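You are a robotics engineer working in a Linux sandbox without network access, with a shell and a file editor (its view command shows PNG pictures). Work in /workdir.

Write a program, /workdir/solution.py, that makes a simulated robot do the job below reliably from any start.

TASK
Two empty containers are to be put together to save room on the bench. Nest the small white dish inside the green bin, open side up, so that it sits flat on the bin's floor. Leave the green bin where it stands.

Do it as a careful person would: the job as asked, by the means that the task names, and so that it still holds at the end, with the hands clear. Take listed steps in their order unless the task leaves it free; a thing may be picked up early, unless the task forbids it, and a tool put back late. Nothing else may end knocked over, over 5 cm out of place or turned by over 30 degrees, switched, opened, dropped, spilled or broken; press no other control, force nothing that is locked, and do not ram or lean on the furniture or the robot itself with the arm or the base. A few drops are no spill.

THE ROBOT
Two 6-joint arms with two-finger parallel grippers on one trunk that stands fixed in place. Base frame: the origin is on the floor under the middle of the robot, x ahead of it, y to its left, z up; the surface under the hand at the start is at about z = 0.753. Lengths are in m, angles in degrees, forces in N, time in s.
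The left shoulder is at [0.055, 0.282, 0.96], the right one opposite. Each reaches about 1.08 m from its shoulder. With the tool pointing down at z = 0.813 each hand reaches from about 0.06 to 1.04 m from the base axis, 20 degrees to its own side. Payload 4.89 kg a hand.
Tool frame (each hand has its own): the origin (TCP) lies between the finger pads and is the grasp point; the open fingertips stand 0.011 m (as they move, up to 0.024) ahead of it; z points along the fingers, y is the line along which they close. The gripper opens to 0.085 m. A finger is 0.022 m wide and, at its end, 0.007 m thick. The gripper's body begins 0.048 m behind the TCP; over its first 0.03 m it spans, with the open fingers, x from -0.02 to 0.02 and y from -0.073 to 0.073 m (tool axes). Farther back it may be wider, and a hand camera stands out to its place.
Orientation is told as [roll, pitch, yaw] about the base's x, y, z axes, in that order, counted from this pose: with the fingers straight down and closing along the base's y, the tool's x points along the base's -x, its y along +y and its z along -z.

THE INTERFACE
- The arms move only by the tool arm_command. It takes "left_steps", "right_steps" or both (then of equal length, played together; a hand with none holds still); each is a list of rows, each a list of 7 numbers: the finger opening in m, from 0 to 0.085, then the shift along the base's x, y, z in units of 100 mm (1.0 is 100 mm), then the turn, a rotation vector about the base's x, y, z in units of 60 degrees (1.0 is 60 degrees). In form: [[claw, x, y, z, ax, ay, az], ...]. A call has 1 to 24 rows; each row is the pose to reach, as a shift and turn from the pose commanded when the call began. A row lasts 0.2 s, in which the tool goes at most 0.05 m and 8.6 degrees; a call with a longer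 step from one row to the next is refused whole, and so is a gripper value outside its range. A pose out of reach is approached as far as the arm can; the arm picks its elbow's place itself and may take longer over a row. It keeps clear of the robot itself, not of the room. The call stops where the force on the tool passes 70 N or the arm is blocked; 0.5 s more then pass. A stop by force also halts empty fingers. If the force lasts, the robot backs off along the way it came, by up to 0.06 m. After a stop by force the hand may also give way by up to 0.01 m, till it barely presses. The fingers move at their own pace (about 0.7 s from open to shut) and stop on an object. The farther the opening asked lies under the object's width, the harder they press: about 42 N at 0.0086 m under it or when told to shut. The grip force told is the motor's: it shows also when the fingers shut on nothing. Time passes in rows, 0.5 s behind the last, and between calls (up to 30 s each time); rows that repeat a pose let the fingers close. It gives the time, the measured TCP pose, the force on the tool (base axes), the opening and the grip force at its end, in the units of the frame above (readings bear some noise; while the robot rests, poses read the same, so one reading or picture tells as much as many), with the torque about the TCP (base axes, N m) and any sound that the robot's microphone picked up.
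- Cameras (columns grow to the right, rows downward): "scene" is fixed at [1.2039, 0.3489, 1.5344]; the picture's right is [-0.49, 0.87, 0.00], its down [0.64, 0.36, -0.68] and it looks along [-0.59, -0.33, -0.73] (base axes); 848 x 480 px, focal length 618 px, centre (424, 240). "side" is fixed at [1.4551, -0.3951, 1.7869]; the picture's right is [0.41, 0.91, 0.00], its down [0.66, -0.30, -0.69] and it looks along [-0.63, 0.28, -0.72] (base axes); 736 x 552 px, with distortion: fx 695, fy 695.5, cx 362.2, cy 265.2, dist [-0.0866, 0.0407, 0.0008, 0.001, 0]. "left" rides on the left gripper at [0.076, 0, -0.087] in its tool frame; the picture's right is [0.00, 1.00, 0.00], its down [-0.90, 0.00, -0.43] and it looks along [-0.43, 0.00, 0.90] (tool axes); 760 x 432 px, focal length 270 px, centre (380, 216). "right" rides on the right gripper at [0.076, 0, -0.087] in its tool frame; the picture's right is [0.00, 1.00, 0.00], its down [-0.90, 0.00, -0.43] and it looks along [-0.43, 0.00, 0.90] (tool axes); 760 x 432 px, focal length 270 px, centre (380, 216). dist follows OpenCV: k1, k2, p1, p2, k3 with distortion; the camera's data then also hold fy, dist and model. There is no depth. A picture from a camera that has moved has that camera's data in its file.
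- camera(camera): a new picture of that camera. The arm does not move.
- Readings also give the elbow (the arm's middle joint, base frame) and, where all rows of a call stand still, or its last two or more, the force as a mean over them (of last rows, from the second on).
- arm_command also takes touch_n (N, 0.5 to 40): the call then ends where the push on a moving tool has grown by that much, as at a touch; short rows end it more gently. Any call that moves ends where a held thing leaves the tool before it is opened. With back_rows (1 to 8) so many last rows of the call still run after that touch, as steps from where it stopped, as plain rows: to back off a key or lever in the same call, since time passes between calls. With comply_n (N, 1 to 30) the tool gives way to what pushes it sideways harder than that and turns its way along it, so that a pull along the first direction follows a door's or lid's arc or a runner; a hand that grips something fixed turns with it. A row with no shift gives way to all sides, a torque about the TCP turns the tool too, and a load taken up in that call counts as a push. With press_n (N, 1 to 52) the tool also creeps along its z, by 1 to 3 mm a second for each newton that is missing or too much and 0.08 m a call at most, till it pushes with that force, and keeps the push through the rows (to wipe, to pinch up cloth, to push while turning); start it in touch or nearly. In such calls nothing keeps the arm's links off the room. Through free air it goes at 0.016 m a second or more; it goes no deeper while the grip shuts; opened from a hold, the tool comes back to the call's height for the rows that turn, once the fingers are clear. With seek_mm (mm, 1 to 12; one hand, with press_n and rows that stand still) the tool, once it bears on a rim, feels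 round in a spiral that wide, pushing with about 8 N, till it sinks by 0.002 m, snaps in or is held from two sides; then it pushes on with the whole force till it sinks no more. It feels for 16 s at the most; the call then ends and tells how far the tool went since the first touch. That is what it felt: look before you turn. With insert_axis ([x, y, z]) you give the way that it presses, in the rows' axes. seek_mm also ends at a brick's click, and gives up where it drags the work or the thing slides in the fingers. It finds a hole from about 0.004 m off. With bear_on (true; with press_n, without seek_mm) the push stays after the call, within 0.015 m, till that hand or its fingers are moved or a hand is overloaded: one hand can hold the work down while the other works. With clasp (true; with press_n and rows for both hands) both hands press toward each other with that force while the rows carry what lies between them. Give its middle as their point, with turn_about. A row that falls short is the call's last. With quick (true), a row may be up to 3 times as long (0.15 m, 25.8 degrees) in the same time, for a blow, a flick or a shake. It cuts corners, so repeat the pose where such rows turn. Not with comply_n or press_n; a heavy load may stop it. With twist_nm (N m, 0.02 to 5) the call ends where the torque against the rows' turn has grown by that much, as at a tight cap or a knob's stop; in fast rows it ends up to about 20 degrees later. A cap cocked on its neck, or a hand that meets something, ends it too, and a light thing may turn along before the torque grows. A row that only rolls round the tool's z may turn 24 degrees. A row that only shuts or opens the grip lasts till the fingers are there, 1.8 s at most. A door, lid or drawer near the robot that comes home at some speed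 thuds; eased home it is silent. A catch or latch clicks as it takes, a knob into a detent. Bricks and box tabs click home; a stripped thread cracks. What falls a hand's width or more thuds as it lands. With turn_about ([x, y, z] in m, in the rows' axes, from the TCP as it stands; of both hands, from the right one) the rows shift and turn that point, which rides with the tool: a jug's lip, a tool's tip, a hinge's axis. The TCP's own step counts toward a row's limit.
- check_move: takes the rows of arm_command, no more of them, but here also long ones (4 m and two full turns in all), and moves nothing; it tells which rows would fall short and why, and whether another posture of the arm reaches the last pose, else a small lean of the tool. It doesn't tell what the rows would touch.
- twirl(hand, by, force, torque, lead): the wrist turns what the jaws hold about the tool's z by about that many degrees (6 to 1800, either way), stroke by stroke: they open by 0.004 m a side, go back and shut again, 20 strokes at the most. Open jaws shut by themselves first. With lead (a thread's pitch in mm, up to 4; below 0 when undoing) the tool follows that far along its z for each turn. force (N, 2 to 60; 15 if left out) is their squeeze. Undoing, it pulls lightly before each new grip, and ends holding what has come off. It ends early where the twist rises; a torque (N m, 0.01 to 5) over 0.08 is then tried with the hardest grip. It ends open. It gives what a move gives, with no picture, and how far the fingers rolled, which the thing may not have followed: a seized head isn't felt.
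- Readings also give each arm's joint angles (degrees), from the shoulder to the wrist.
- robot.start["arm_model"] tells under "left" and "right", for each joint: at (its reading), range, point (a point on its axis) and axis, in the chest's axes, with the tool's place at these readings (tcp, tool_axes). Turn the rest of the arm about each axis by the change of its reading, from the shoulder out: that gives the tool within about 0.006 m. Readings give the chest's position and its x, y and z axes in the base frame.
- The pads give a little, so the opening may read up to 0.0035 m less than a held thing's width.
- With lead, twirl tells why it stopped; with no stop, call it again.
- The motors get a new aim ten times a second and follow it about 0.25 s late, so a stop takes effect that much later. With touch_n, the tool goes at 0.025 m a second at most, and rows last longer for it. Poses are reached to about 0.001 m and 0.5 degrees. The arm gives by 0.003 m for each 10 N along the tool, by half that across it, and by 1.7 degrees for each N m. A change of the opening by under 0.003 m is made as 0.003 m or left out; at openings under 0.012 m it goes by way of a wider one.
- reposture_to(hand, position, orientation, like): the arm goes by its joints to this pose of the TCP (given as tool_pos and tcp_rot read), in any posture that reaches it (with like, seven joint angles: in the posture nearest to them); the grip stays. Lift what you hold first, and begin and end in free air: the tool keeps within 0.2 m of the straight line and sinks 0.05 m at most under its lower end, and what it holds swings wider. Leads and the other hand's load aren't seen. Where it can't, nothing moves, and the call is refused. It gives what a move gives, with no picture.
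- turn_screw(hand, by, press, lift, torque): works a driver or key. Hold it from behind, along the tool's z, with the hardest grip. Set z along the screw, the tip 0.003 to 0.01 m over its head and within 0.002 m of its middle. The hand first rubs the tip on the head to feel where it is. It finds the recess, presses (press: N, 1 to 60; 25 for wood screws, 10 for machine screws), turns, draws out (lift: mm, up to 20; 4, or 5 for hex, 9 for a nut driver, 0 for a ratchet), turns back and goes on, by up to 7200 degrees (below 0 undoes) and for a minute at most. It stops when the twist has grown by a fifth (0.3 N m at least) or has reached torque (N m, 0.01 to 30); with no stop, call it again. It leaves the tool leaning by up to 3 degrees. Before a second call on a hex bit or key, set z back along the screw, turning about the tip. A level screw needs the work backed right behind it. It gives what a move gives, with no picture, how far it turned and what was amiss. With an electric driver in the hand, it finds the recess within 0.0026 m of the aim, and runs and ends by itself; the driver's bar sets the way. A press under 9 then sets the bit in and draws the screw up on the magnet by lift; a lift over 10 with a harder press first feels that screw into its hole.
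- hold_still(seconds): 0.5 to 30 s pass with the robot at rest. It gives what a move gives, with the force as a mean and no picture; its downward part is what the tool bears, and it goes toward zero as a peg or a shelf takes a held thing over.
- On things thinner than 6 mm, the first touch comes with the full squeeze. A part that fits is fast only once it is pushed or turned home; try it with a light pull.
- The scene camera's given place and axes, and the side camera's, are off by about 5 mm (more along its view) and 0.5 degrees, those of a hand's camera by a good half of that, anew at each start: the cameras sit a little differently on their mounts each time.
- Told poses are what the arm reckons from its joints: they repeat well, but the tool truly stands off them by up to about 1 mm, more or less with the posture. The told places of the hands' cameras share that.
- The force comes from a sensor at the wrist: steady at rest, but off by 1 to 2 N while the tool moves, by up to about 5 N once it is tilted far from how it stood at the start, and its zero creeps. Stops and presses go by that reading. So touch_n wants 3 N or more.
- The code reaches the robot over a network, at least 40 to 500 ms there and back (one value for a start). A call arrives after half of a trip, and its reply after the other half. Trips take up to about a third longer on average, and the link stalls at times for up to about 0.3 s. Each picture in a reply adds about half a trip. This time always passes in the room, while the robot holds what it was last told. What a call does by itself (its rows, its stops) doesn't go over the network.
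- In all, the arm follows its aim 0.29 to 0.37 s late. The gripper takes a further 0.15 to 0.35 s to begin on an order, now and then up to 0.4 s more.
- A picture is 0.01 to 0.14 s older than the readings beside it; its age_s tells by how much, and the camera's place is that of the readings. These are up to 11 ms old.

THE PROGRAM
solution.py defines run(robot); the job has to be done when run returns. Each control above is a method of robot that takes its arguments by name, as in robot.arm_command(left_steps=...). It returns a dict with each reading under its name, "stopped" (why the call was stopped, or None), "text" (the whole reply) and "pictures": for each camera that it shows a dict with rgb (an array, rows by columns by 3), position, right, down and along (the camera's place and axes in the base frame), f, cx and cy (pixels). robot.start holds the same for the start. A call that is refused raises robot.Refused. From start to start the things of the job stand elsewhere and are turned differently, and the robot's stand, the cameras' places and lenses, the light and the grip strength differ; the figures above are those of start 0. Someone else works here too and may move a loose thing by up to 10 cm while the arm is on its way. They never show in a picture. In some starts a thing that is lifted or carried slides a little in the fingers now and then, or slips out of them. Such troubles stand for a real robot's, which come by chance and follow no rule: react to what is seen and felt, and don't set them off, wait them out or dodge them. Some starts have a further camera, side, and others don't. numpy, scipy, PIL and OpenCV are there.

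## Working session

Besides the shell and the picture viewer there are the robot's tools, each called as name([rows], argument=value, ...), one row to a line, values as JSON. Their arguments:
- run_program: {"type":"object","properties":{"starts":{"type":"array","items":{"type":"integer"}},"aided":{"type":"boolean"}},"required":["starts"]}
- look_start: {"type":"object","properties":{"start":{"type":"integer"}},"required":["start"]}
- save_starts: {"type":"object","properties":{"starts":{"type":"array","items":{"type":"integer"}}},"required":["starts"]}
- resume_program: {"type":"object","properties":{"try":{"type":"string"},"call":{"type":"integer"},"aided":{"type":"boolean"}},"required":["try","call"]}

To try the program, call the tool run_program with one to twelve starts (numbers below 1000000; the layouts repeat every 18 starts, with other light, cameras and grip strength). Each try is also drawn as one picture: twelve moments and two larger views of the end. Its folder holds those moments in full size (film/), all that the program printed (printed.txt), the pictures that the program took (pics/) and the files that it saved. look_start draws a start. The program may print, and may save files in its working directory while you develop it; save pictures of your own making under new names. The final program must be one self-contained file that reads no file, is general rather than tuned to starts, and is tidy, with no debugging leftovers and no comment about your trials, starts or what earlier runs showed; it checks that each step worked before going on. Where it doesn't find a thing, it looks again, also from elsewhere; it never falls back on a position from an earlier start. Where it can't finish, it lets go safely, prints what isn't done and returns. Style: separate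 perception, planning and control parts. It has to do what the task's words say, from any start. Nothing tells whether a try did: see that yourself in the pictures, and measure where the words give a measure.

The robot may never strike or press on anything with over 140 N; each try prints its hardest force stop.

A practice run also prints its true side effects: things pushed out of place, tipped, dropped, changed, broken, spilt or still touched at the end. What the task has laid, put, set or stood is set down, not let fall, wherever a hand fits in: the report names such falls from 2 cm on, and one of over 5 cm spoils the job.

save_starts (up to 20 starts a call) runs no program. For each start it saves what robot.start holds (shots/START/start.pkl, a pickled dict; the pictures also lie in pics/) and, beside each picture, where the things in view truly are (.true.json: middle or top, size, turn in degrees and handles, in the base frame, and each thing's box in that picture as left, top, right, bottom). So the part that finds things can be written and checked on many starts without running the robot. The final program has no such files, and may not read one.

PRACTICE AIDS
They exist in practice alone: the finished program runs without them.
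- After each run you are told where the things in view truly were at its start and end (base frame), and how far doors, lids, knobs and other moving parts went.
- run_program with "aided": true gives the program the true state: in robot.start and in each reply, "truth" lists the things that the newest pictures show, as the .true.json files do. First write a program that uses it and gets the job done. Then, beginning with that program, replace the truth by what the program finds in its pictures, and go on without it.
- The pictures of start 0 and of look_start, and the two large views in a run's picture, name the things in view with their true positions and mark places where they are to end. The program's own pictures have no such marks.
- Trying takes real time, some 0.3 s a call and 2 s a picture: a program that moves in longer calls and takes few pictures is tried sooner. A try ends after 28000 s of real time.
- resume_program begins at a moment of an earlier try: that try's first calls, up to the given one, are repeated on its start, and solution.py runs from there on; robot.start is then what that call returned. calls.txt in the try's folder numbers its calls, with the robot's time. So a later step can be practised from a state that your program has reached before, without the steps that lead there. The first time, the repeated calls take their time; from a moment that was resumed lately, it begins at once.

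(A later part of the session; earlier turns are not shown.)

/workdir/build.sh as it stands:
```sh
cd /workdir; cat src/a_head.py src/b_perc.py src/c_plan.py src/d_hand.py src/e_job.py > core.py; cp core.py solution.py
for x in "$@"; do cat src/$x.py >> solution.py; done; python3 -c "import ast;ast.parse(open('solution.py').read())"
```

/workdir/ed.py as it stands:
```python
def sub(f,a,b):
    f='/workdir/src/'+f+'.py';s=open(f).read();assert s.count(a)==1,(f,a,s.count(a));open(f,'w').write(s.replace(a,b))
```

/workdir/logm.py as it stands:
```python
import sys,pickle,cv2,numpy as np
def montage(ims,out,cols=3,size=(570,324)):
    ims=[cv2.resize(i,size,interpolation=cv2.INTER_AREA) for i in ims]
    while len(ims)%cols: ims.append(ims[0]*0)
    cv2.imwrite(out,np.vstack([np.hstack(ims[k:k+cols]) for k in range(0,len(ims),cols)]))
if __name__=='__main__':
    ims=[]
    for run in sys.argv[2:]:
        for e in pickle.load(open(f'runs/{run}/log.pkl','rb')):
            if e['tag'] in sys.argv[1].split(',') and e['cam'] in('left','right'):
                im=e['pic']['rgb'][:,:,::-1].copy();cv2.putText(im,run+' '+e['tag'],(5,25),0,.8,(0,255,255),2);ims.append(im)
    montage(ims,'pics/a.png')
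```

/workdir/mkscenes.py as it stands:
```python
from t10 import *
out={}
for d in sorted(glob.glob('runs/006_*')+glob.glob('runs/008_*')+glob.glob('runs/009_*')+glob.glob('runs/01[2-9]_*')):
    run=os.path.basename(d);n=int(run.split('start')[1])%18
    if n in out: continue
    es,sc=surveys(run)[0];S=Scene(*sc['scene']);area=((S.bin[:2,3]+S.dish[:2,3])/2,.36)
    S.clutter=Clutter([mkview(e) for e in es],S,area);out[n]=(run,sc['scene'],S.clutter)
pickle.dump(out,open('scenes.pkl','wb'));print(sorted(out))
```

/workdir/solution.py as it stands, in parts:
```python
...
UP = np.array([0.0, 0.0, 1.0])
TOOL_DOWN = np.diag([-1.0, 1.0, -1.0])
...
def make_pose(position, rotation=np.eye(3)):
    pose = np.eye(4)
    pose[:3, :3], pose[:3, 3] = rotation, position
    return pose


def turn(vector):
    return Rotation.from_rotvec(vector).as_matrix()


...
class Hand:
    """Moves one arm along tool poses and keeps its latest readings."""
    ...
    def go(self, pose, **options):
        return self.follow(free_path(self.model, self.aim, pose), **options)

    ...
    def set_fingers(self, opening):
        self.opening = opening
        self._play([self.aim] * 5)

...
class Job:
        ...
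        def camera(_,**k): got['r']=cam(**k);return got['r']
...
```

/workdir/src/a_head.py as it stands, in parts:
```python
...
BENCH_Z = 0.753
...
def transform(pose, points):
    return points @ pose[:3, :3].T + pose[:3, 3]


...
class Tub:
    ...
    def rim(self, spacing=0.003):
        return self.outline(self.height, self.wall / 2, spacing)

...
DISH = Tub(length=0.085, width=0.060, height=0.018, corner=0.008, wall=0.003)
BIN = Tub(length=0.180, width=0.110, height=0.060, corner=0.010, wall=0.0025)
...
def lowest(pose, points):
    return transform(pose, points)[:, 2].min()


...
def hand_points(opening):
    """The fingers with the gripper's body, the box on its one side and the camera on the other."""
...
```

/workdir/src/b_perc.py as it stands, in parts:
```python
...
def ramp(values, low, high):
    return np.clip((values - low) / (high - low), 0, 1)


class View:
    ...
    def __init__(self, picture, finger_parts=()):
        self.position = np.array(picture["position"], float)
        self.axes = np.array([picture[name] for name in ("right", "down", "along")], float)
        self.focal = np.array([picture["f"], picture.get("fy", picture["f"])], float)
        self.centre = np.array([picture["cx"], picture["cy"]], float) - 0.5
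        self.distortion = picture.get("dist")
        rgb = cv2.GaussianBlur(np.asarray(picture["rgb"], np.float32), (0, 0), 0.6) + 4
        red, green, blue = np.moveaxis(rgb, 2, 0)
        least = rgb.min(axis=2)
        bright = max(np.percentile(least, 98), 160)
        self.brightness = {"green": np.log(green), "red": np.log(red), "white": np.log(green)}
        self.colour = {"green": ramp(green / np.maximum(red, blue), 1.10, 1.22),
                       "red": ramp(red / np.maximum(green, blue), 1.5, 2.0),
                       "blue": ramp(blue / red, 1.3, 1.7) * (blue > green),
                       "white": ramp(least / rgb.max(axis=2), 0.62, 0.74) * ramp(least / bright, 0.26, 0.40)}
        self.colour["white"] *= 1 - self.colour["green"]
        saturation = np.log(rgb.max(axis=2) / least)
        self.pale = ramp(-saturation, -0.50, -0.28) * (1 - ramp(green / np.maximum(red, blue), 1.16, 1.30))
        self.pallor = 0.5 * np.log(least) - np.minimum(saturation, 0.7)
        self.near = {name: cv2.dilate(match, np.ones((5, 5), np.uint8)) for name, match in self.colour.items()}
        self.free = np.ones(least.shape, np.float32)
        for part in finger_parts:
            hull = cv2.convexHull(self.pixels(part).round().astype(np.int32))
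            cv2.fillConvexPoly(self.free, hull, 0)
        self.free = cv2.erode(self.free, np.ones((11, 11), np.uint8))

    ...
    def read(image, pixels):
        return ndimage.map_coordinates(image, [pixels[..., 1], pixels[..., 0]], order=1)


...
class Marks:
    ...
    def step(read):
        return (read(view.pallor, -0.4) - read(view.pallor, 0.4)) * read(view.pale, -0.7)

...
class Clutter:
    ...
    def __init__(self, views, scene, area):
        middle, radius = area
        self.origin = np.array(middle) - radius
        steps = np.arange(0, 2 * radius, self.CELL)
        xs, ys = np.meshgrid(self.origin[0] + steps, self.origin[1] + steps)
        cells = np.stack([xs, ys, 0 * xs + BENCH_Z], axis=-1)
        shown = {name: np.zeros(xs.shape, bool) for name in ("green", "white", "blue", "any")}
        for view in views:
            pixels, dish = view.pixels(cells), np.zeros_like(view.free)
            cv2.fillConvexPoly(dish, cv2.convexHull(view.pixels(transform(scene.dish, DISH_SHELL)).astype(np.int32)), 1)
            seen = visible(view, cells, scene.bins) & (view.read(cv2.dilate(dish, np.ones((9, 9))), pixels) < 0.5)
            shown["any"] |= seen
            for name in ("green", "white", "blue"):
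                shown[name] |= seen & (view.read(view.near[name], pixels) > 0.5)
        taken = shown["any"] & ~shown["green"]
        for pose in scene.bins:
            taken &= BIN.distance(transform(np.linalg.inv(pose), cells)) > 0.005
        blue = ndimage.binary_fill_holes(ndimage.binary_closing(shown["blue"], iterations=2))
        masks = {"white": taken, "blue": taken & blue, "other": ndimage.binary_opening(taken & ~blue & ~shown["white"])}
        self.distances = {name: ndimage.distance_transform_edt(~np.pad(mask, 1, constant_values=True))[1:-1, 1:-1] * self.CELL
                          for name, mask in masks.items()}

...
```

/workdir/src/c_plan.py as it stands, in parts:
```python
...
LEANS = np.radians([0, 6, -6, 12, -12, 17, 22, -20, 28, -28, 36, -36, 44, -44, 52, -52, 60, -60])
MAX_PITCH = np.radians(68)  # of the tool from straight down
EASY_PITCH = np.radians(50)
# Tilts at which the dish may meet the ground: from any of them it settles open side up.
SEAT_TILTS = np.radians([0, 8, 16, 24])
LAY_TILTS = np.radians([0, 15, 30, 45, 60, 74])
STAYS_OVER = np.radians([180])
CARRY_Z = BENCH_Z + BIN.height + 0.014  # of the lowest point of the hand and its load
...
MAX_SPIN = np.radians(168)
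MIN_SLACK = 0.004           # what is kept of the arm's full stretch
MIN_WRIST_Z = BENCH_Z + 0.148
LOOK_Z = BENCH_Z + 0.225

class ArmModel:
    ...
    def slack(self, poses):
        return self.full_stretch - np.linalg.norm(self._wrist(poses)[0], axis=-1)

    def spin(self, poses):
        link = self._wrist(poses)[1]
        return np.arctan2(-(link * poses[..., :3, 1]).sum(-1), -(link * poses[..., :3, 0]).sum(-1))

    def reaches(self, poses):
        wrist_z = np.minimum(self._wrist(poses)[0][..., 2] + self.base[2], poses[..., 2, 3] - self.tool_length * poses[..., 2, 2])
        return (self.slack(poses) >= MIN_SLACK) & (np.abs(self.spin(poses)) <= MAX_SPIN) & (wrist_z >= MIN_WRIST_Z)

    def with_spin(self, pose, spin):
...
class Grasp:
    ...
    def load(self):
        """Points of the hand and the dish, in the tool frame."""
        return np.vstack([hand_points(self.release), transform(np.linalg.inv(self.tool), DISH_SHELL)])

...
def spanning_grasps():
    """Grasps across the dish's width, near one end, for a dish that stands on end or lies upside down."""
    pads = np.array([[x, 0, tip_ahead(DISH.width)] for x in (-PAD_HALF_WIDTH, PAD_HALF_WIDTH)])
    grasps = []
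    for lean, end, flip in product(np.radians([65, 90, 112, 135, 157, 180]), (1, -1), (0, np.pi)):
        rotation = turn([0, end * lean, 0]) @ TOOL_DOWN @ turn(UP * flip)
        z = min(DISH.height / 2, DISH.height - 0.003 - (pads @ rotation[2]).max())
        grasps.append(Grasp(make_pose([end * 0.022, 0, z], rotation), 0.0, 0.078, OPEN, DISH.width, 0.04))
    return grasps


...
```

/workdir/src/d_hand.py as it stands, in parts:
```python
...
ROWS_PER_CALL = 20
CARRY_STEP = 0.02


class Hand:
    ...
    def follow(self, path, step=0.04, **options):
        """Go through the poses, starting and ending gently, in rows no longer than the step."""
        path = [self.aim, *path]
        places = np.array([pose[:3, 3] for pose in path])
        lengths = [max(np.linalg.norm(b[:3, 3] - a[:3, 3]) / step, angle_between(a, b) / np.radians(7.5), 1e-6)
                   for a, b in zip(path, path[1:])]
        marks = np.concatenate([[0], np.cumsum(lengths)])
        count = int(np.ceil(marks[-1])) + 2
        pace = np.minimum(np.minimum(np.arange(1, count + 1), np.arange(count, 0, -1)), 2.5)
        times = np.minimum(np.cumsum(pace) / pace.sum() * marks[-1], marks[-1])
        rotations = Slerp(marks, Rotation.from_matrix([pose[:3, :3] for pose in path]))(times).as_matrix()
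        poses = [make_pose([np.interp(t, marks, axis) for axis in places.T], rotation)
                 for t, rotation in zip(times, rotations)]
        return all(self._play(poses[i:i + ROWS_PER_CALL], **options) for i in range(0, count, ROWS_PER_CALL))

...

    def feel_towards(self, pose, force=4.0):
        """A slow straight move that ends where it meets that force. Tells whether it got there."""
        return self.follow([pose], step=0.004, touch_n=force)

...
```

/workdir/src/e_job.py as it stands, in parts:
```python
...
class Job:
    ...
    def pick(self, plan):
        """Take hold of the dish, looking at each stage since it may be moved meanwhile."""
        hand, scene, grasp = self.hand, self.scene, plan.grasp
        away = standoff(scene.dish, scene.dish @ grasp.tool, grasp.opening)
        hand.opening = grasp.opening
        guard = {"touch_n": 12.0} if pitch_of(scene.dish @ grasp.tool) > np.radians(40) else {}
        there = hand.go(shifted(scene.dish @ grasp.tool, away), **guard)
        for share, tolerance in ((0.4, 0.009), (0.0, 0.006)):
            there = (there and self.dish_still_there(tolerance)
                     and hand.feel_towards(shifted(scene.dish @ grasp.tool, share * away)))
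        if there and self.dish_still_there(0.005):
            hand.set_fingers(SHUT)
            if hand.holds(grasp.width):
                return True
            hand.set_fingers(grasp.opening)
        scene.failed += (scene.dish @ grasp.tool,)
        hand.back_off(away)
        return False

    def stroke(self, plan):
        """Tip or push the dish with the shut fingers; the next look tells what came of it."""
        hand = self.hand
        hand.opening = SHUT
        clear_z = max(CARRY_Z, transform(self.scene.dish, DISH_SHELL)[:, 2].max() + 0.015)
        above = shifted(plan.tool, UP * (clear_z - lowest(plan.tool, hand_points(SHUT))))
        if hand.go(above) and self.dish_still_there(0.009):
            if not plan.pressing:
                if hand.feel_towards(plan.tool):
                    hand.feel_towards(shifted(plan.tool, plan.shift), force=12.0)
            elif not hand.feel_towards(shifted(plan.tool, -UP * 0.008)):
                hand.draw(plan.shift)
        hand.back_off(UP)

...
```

View /workdir/pics/a.png

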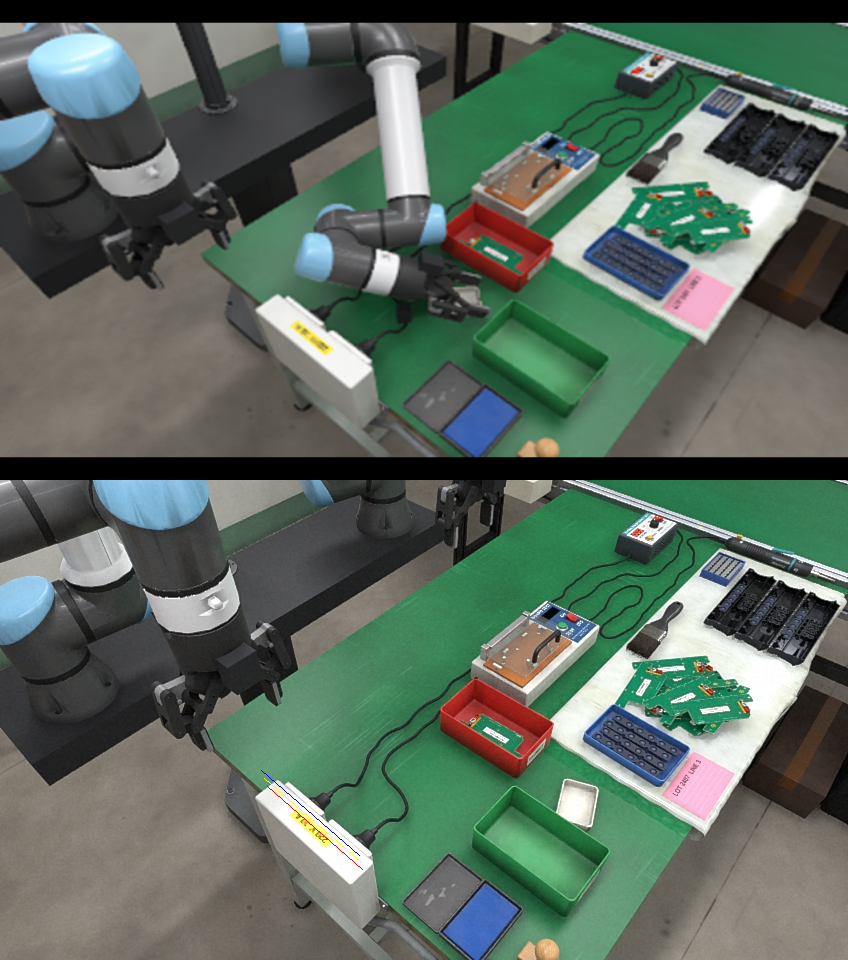

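```bash
cd /workdir && sh build.sh && cat >> solution.py <<'E'

def run(robot):
    f=open('dbg.txt','w')
    h=Hand(robot,'left');r=Hand(robot,'right')
    r.go(make_pose([0.62,-0.42,1.0],turn([0.6,0,0])@turn(UP*np.radians(-90))@TOOL_DOWN))
    def pics():
        for c in('scene','side','right','left'): robot.camera(camera=c)
    pics()
    for o in (0.064,0.07,0.076,0.085):
        h.set_fingers(o);q=h.reading;print(o,q['left_tool_pos'],q['left_force'],q['left_joint angles'],q['stopped'],file=f,flush=True)
        if q['stopped']: break
    pics()
E
```

```text
(no output)
```

resume_program(try="016_start3", call=136)

```text
start 3: the program ran to its end; ended at 413 s after 13 calls; force stops 1, the hardest at 155 N; side effects: tester cord is still touched; picture: runs/017_start3/film.png
truly, at the start (base frame, m): screw dish middle [0.898, 0.023, 0.762], turned 112.0 degrees; green tested bin top [0.9, -0.1, 0.755], turned 90.0 degrees; tester lid middle [0.639, 0.238, 0.834], turned to -0.0 degrees (shut 0.0, open 100.0); supply mains plug middle [0.605, -0.288, 0.819], turned -180.0 degrees; tester mains plug middle [0.705, -0.288, 0.819], turned -180.0 degrees; supply mains cord middle [0.562, 0.241, 0.761]; circuit board tester middle [0.638, 0.28, 0.796], turned 90.0 degrees; test button middle [0.648, 0.355, 0.807], slid to -0.0 (shut 0.0, open 0.004); red reject bin middle [0.7, 0.055, 0.783], turned 91.0 degrees; circuit board middle [0.701, 0.056, 0.762], turned -177.0 degrees; tester power switch middle [0.648, 0.393, 0.808], turned to -12.0 degrees (shut -12.0, open 12.0); tester mains cord middle [0.625, -0.077, 0.766]; ink pad middle [0.865, -0.242, 0.761], turned 90.0 degrees
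truly, at the end (base frame, m): screw dish middle [0.722, -0.09, 0.762], turned -135.0 degrees; green tested bin top [0.9, -0.1, 0.755], turned 90.0 degrees; tester mains cord middle [0.627, -0.077, 0.767]; red reject bin middle [0.7, 0.055, 0.783], turned 91.0 degrees; green tested bin middle [0.9, -0.1, 0.783], turned 90.0 degrees; circuit board middle [0.701, 0.056, 0.762], turned -177.0 degrees; ink pad middle [0.865, -0.242, 0.761], turned 90.0 degrees; tester mains plug middle [0.705, -0.288, 0.819], turned -180.0 degrees; supply mains plug middle [0.605, -0.288, 0.819], turned -180.0 degrees; silicone key strip middle [0.907, 0.167, 0.768], turned 177.0 degrees; inspection stamp middle [1.0, -0.235, 0.792], turned -180.0 degrees; silicone key strip middle [0.911, 0.189, 0.768], turned 177.0 degrees; key strip tray middle [0.91, 0.2, 0.771], turned 88.0 degrees; silicone key strip middle [0.907, 0.211, 0.768], turned 179.0 degrees; tester lid middle [0.639, 0.238, 0.834], turned to -0.0 degrees (shut 0.0, open 100.0); silicone key strip middle [0.913, 0.233, 0.768], turned 178.0 degrees
truly, parts that move: tester lid turns from 0 (shut) to 100 (open) degrees: -0 at the start, -0 to -0 on the way, -0 at the end; test button slides from 0 (shut) to 4 (open) mm: -0 at the start, -0 to -0 on the way, -0 at the end; tester power switch turns from -12 (shut) to 12 (open) degrees: -12 at the start, -12 to -12 on the way, -12 at the end; spring test pins slides from 0 (shut) to 2 (open) mm: -0 at the start, -0 to -0 on the way, -0 at the end
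```

```bash
cd /workdir && cat runs/017_start3/dbg.txt; ls runs/017_start3/pics | head -20; python3 - <<'E'
import glob,cv2
from logm import montage
fs=sorted(glob.glob('runs/017_start3/pics/*.png'));fs=[f for f in fs if 'right' in f or 'side' in f][-4:]
print(fs);montage([cv2.imread(f) for f in fs],'pics/a.png',2,(760,480))
E
```

```text
0.064 [0.7374, -0.0751, 0.8221] [3.2, 0.8, -2.3] [41.4, 66.0, 0.0, 55.7, 128.4, 150.8, 81.9] None
0.07 [0.7374, -0.075, 0.822] [3.6, 1.0, -2.5] [41.4, 66.0, 0.0, 55.7, 128.4, 150.8, 81.9] None
0.076 [0.7374, -0.0751, 0.822] [3.3, 0.9, -2.5] [41.4, 66.0, 0.0, 55.7, 128.4, 150.8, 81.9] None
0.085 [0.7407, -0.0808, 0.8109] [59.6, -8.0, 5.4] [42.6, 72.7, 0.0, 52.9, 142.1, 160.1, 85.4] stopped in row 5 (left hand): the force on the tool passed its limit at 155 N (the readings are from after the stop); the commanded pose is now the measured one
172_scene.json
172_scene.png
173_side.json
173_side.png
174_right.json
174_right.png
175_left.json
175_left.png
180_scene.json
180_scene.png
181_side.json
181_side.png
182_right.json
182_right.png
183_left.json
183_left.png
['runs/017_start3/pics/173_side.png', 'runs/017_start3/pics/174_right.png', 'runs/017_start3/pics/181_side.png', 'runs/017_start3/pics/182_right.png']
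```

View /workdir/pics/a.png

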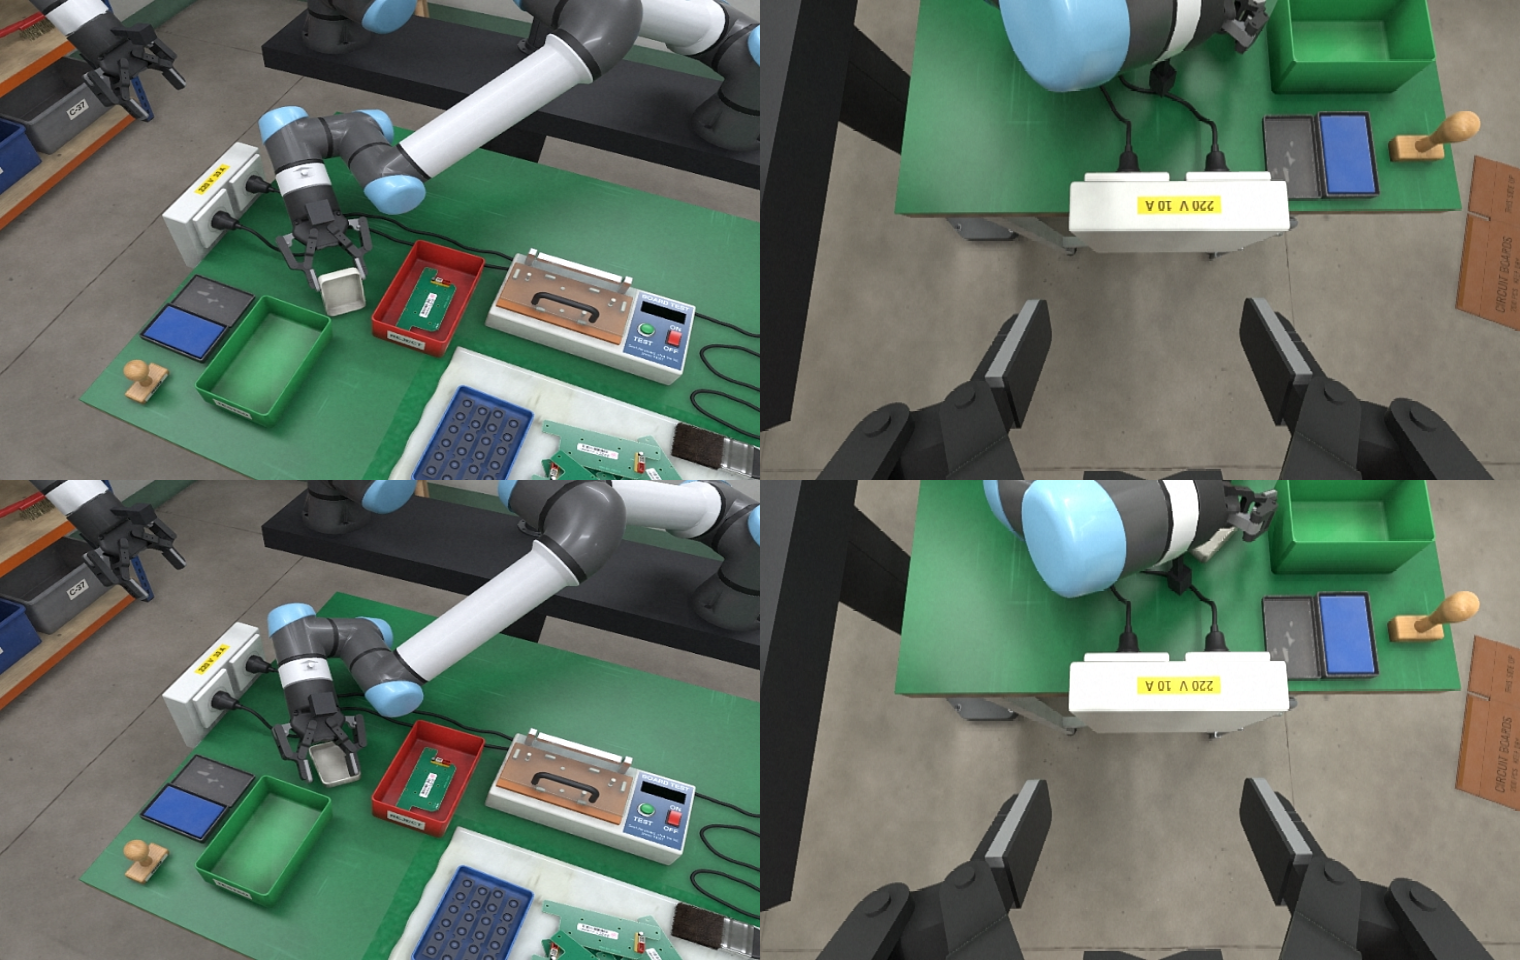

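```bash
cd /workdir && python3 - <<'E'
from ed import sub
sub('c_plan','MAX_PITCH = np.radians(68)  # of the tool from straight down\nEASY_PITCH = np.radians(50)\n','MAX_PITCH = np.radians(54)  # of the tool from straight down\nEASY_PITCH = np.radians(44)\n')
sub('c_plan','LAY_TILTS = np.radians([0, 15, 30, 45, 60, 74])','LAY_TILTS = np.radians([0, 15, 30, 45, 60, 74, 86])')
sub('c_plan','''# Tilts at which the dish may meet the ground: from any of them it settles open side up.
''','''# Tilts at which the dish may meet the ground: it settles open side up, or from the steepest onto its end.
''')
sub('c_plan','MIN_WRIST_Z = BENCH_Z + 0.148\n','MIN_WRIST_Z = BENCH_Z + 0.175\nMIN_BODY_Z = BENCH_Z + 0.04  # keeps the camera and the gripper\'s body off cords and other low things\nBODY_CORNERS = np.array([[0.088, 0, -0.081], [-0.057, 0, -0.082]])\n')
sub('c_plan','''        return (self.slack(poses) >= MIN_SLACK) & (np.abs(self.spin(poses)) <= MAX_SPIN) & (wrist_z >= MIN_WRIST_Z)
''','''        body_z = (poses[..., 2, :3] @ BODY_CORNERS.T).min(axis=-1) + poses[..., 2, 3]
        return ((self.slack(poses) >= MIN_SLACK) & (np.abs(self.spin(poses)) <= MAX_SPIN)
                & (wrist_z >= MIN_WRIST_Z) & (body_z >= MIN_BODY_Z))
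''')
sub('c_plan','np.radians([65, 90, 112, 135, 157, 180])','np.radians([65, 90, 112, 135, 157, 180])')
sub('d_hand','''        path = [self.aim, *path]
''','''        if lowest(self.aim, hand_points(self.opening)) < CARRY_Z - 0.005:
            options.setdefault("touch_n", GUARD_FORCE)
        path = [self.aim, *path]
''')
sub('d_hand','''"""Go through the poses, starting and ending gently, in rows no longer than the step."""''','''"""Go through the poses in rows no longer than the step: gently at both ends, and guarded from low down."""''')
sub('d_hand','CARRY_STEP = 0.02\n','CARRY_STEP = 0.02\nTOUCH_FORCE, GUARD_FORCE = 4.0, 12.0\n')
sub('d_hand','force=4.0):','force=TOUCH_FORCE):')
sub('e_job','{"touch_n": 12.0}','{"touch_n": GUARD_FORCE}')
sub('e_job','force=12.0)','GUARD_FORCE)')
sub('b_perc','''for name in ("green", "white", "blue", "any")}
''','''for name in ("green", "white", "blue", "any")}
        dark = np.zeros(xs.shape)
''')
sub('b_perc','''            shown["any"] |= seen
''','''            shown["any"] |= seen
            dark += seen * np.where(view.read(view.dark, pixels) > 0.5, 1, -1)
''')
sub('b_perc','taken = shown["any"] & ~shown["green"]','taken = shown["any"] & ~shown["green"] | (dark > 0)')
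sub('b_perc','''        self.near = {''','''        self.dark = cv2.dilate(ramp(-green, -60, -40) * (1 - self.colour["green"]), np.ones((3, 3), np.uint8))
        self.near = {''')
E
sh build.sh z_debug; python3 mkscenes.py; python3 - <<'E'
from t10 import *
SC=pickle.load(open('scenes.pkl','rb'));ims=[]
for n in sorted(SC):
    run,sc,cl=SC[n];d=cl.distances;im=np.dstack([(d[k]==0)*255 for k in('blue','white','other')]).astype(np.uint8).transpose(1,0,2).copy()
    for pose,tub in ((sc[0],DISH),(sc[1],BIN),(sc[2],BIN)):
        if pose is not None: cv2.polylines(im,[((transform(pose,tub.rim()[0])[:,:2]-cl.origin)/.004)[:,::-1].astype(np.int32)],True,(255,255,255))
    ims.append(im[::-1,::-1].copy())
montage(ims,'pics/a.png',4,(360,360))
E
```

```text
[0, 1, 2, 3, 4, 5, 6, 7, 8, 9, 10, 11, 12, 13, 14, 17]
```

View /workdir/pics/a.png

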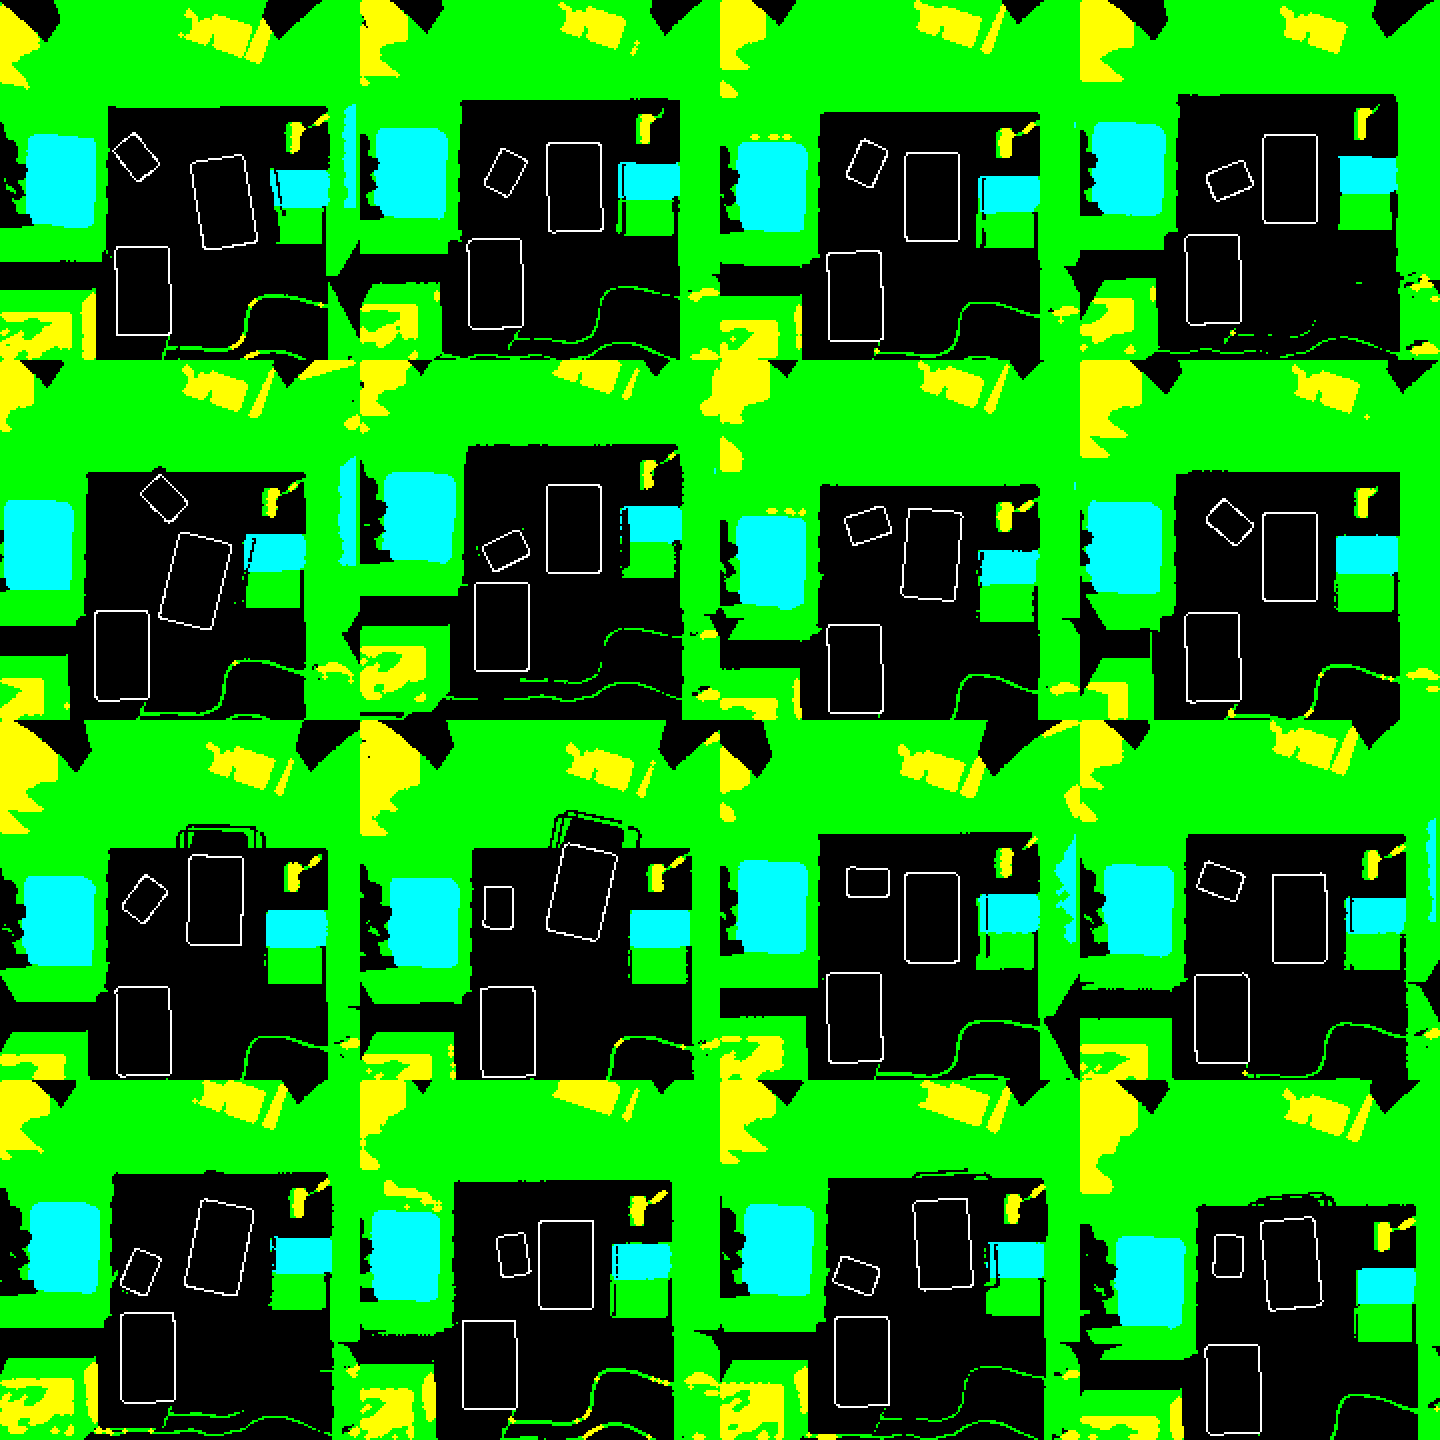

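```bash
cd /workdir && sh build.sh && wc -l src/*.py solution.py && cat src/a_head.py
```

```text
   204 src/a_head.py
   437 src/b_perc.py
   443 src/c_plan.py
   108 src/d_hand.py
   235 src/e_job.py
    48 src/x_aided.py
    24 src/x_drag.py
    37 src/x_drop.py
    11 src/x_lift.py
    18 src/x_resume.py
    51 src/z_debug.py
  1427 solution.py
  3043 total
"""Nest the small white dish, open side up, flat on the floor of the green bin.

The dish is pinched by one wall, which needs little room beside it and inside the bin.
The tool may lean about its closing line to reach far out while the dish stays level.
Lengths are in metres, angles in radians and poses are 4 x 4 matrices in the base frame.
"""
from dataclasses import dataclass, replace
from functools import lru_cache
from itertools import product

import cv2
import numpy as np
from scipy import ndimage
from scipy.spatial.transform import Rotation, Slerp

BENCH_Z = 0.753
UP = np.array([0.0, 0.0, 1.0])
TOOL_DOWN = np.diag([-1.0, 1.0, -1.0])


# ------------------------------------------------------------------------------ geometry

def make_pose(position, rotation=np.eye(3)):
    pose = np.eye(4)
    pose[:3, :3], pose[:3, 3] = rotation, position
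    return pose


def turn(vector):
    return Rotation.from_rotvec(vector).as_matrix()


def flat_pose(x, y, yaw, z=BENCH_Z):
    return make_pose([x, y, z], turn(UP * yaw))


def shifted(pose, shift):
    return make_pose(pose[:3, 3] + shift, pose[:3, :3])


def transform(pose, points):
    return points @ pose[:3, :3].T + pose[:3, 3]


def yaw_of(pose):
    return np.arctan2(pose[1, 0], pose[0, 0])


def tilt_of(pose):
    return np.arccos(np.clip(pose[2, 2], -1, 1))


def pitch_of(tool):
    """How far a tool is from pointing straight down."""
    return np.pi - tilt_of(tool)


def angle_between(a, b):
    return Rotation.from_matrix(a[:3, :3].T @ b[:3, :3]).magnitude()


@dataclass(frozen=True)
class Tub:
    """An open box with round corners. Its frame lies in the middle of its underside, x lengthwise."""
    length: float
    width: float
    height: float
    corner: float
    wall: float

    def distance(self, points):
        """Sideways distance of points (tub frame) from the outer wall, below zero inside."""
        q = np.abs(points[..., :2]) - [self.length / 2 - self.corner, self.width / 2 - self.corner]
        return np.linalg.norm(np.maximum(q, 0), axis=-1) + np.minimum(q.max(axis=-1), 0) - self.corner

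    def room(self, points):
        """Distance of points (tub frame) from the walls."""
        sideways = np.abs(self.distance(points) + self.wall / 2) - self.wall / 2
        return np.hypot(np.maximum(sideways, 0), np.maximum(points[..., 2] - self.height, 0))

    def outline(self, z, inset=0.0, spacing=0.003):
        """Points round the wall at height z, and their outward normals."""
        a, b = self.length / 2 - self.corner, self.width / 2 - self.corner
        core = np.array([[a, -b, z], [a, b, z], [-a, b, z], [-a, -b, z]])
        points, angles = [], []
        for k in range(4):
            begin, end = core[k], core[(k + 1) % 4]
            straight = max(1, round(np.linalg.norm(end - begin) / spacing))
            bend = max(2, round(self.corner * np.pi / 2 / spacing))
            points += [*np.linspace(begin, end, straight, endpoint=False), *[end] * bend]
            angles += [k] * straight + [k + i / bend for i in range(bend)]
        angles = np.array(angles) * np.pi / 2
        normals = np.stack([np.cos(angles), np.sin(angles), 0 * angles], axis=1)
        return np.array(points) + normals * (self.corner - inset), normals

    def rim(self, spacing=0.003):
        return self.outline(self.height, self.wall / 2, spacing)

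    def shell(self):
        return np.vstack([self.outline(z, spacing=0.006)[0] for z in (0.0, self.height)])


DISH = Tub(length=0.085, width=0.060, height=0.018, corner=0.008, wall=0.003)
BIN = Tub(length=0.180, width=0.110, height=0.060, corner=0.010, wall=0.0025)
FLOOR_THICKNESS = 0.004
DISH_SHELL = DISH.shell()
DISH_SHELL_FINE = np.vstack([DISH.outline(z, spacing=0.002)[0] for z in (0.0, DISH.height)])
DISH_MIDDLE = UP * DISH.height / 2
TURNED_OVER = make_pose(UP * DISH.height, np.diag([1.0, -1.0, -1.0]))
LEVEL_TILT = np.radians(6)


def middle_of(dish):
    return transform(dish, DISH_MIDDLE)


def lowest(pose, points):
    return transform(pose, points)[:, 2].min()


def distance_between(a, b, tub):
    """How far apart two level poses of a tub are at its ends; half a turn makes no difference."""
    change = np.linalg.inv(a) @ b
    return np.linalg.norm(change[:2, 3]) + abs(change[1, 0]) * tub.length / 2


def inside(bin_pose, point):
    return BIN.distance(transform(np.linalg.inv(bin_pose), point)) < 0


@dataclass
class Scene:
    """What is known of the bench: poses of the dish and the bins, and where other things stand."""
    dish: np.ndarray = None
    bin: np.ndarray = None
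    red_bin: np.ndarray = None
    clutter: object = None
    failed: tuple = ()      # tool poses at which taking the dish came to nothing
    detours: int = 0        # how often the dish was laid down on the way

    @property
    def bins(self):
        return [pose for pose in (self.bin, self.red_bin) if pose is not None]

    def room(self, points):
        """The least distance of the points from the bins' walls."""
        return min(BIN.room(transform(np.linalg.inv(pose), points)).min() for pose in self.bins)

    def was_bare(self, points):
        """Which points lie over bench that was bare when the dish was last found."""
        return np.full(len(np.atleast_2d(points)), True) if self.clutter is None else self.clutter.beside(points) > 0.01

    def ground(self, point):
        return BENCH_Z + FLOOR_THICKNESS * any(inside(pose, point) for pose in self.bins)

    def nested(self):
        """Whether the dish lies open side up and flat on the green bin's floor."""
        points = transform(np.linalg.inv(self.bin) @ self.dish, DISH_SHELL)
        return (tilt_of(self.dish) < LEVEL_TILT and BIN.distance(points).max() < 0.002
                and points[:, 2].min() < FLOOR_THICKNESS + 0.008)


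PAD_HALF_WIDTH = 0.011


def tip_ahead(opening):
    """How far the fingertips stand ahead of the TCP; they swing forward as they shut."""
    return np.sqrt(0.0575 ** 2 - (opening / 2 - 0.0057) ** 2) - 0.033


def finger_parts(opening):
    """The pads and links of both fingers in the tool frame, each part as two rectangles that span it."""
    half, tip = opening / 2, tip_ahead(opening)
    elbow_y, elbow_z = (np.interp(opening, [0, 0.014, 0.072], v) for v in ([0.063, 0.065, 0.071], [-0.061, -0.066, -0.085]))
    sections = [(PAD_HALF_WIDTH, half, half + 0.007, tip), (PAD_HALF_WIDTH, half, half + 0.013, tip - 0.006),
                (PAD_HALF_WIDTH, half, half + 0.013, tip - 0.036), (0.017, half, half + 0.031, tip - 0.043),
                (0.020, min(half, 0.015), elbow_y, elbow_z), (0.020, 0.0, 0.055, -0.090)]
    rings = [np.array([[x, inner, z], [x, outer, z], [-x, outer, z], [-x, inner, z]]) for x, inner, outer, z in sections]
    return [np.array([a, b]) * [1, side, 1] for a, b in zip(rings, rings[1:]) for side in (1, -1)]


def edges(corners_a, corners_b, spacing=0.004):
    pairs = zip(np.array(corners_a), np.array(corners_b))
    return np.vstack([np.linspace(a, b, int(np.linalg.norm(b - a) / spacing) + 2) for a, b in pairs])


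@lru_cache
def finger_points(opening):
    """Points along the outer edges of the fingers and their links, in the tool frame."""
    lines = [edges([a[1], a[2], (a[1] + a[2]) / 2, a[0], a[3]], [b[1], b[2], (b[1] + b[2]) / 2, b[0], b[3]])
             for a, b in finger_parts(opening)]
    return np.vstack(lines)


@lru_cache
def hand_points(opening):
    """The fingers with the gripper's body, the box on its one side and the camera on the other."""
    angles = np.linspace(0, 2 * np.pi, 16, endpoint=False)
    body = [[0.039 * np.cos(a), 0.039 * np.sin(a), z] for a in angles for z in (-0.10, -0.125, -0.15, -0.18)]
    box = product(np.linspace(-0.057, -0.025, 5), np.linspace(-0.017, 0.017, 5), (-0.082, -0.10, -0.12))
    camera = [[x, y, z] for x, z in edges([[0.066, -0.092], [0.088, -0.081]], [[0.088, -0.081], [0.101, -0.104]], 0.008)
              for y in (-0.013, 0, 0.013)]
    return np.vstack([finger_points(opening), body, list(box), camera])
```

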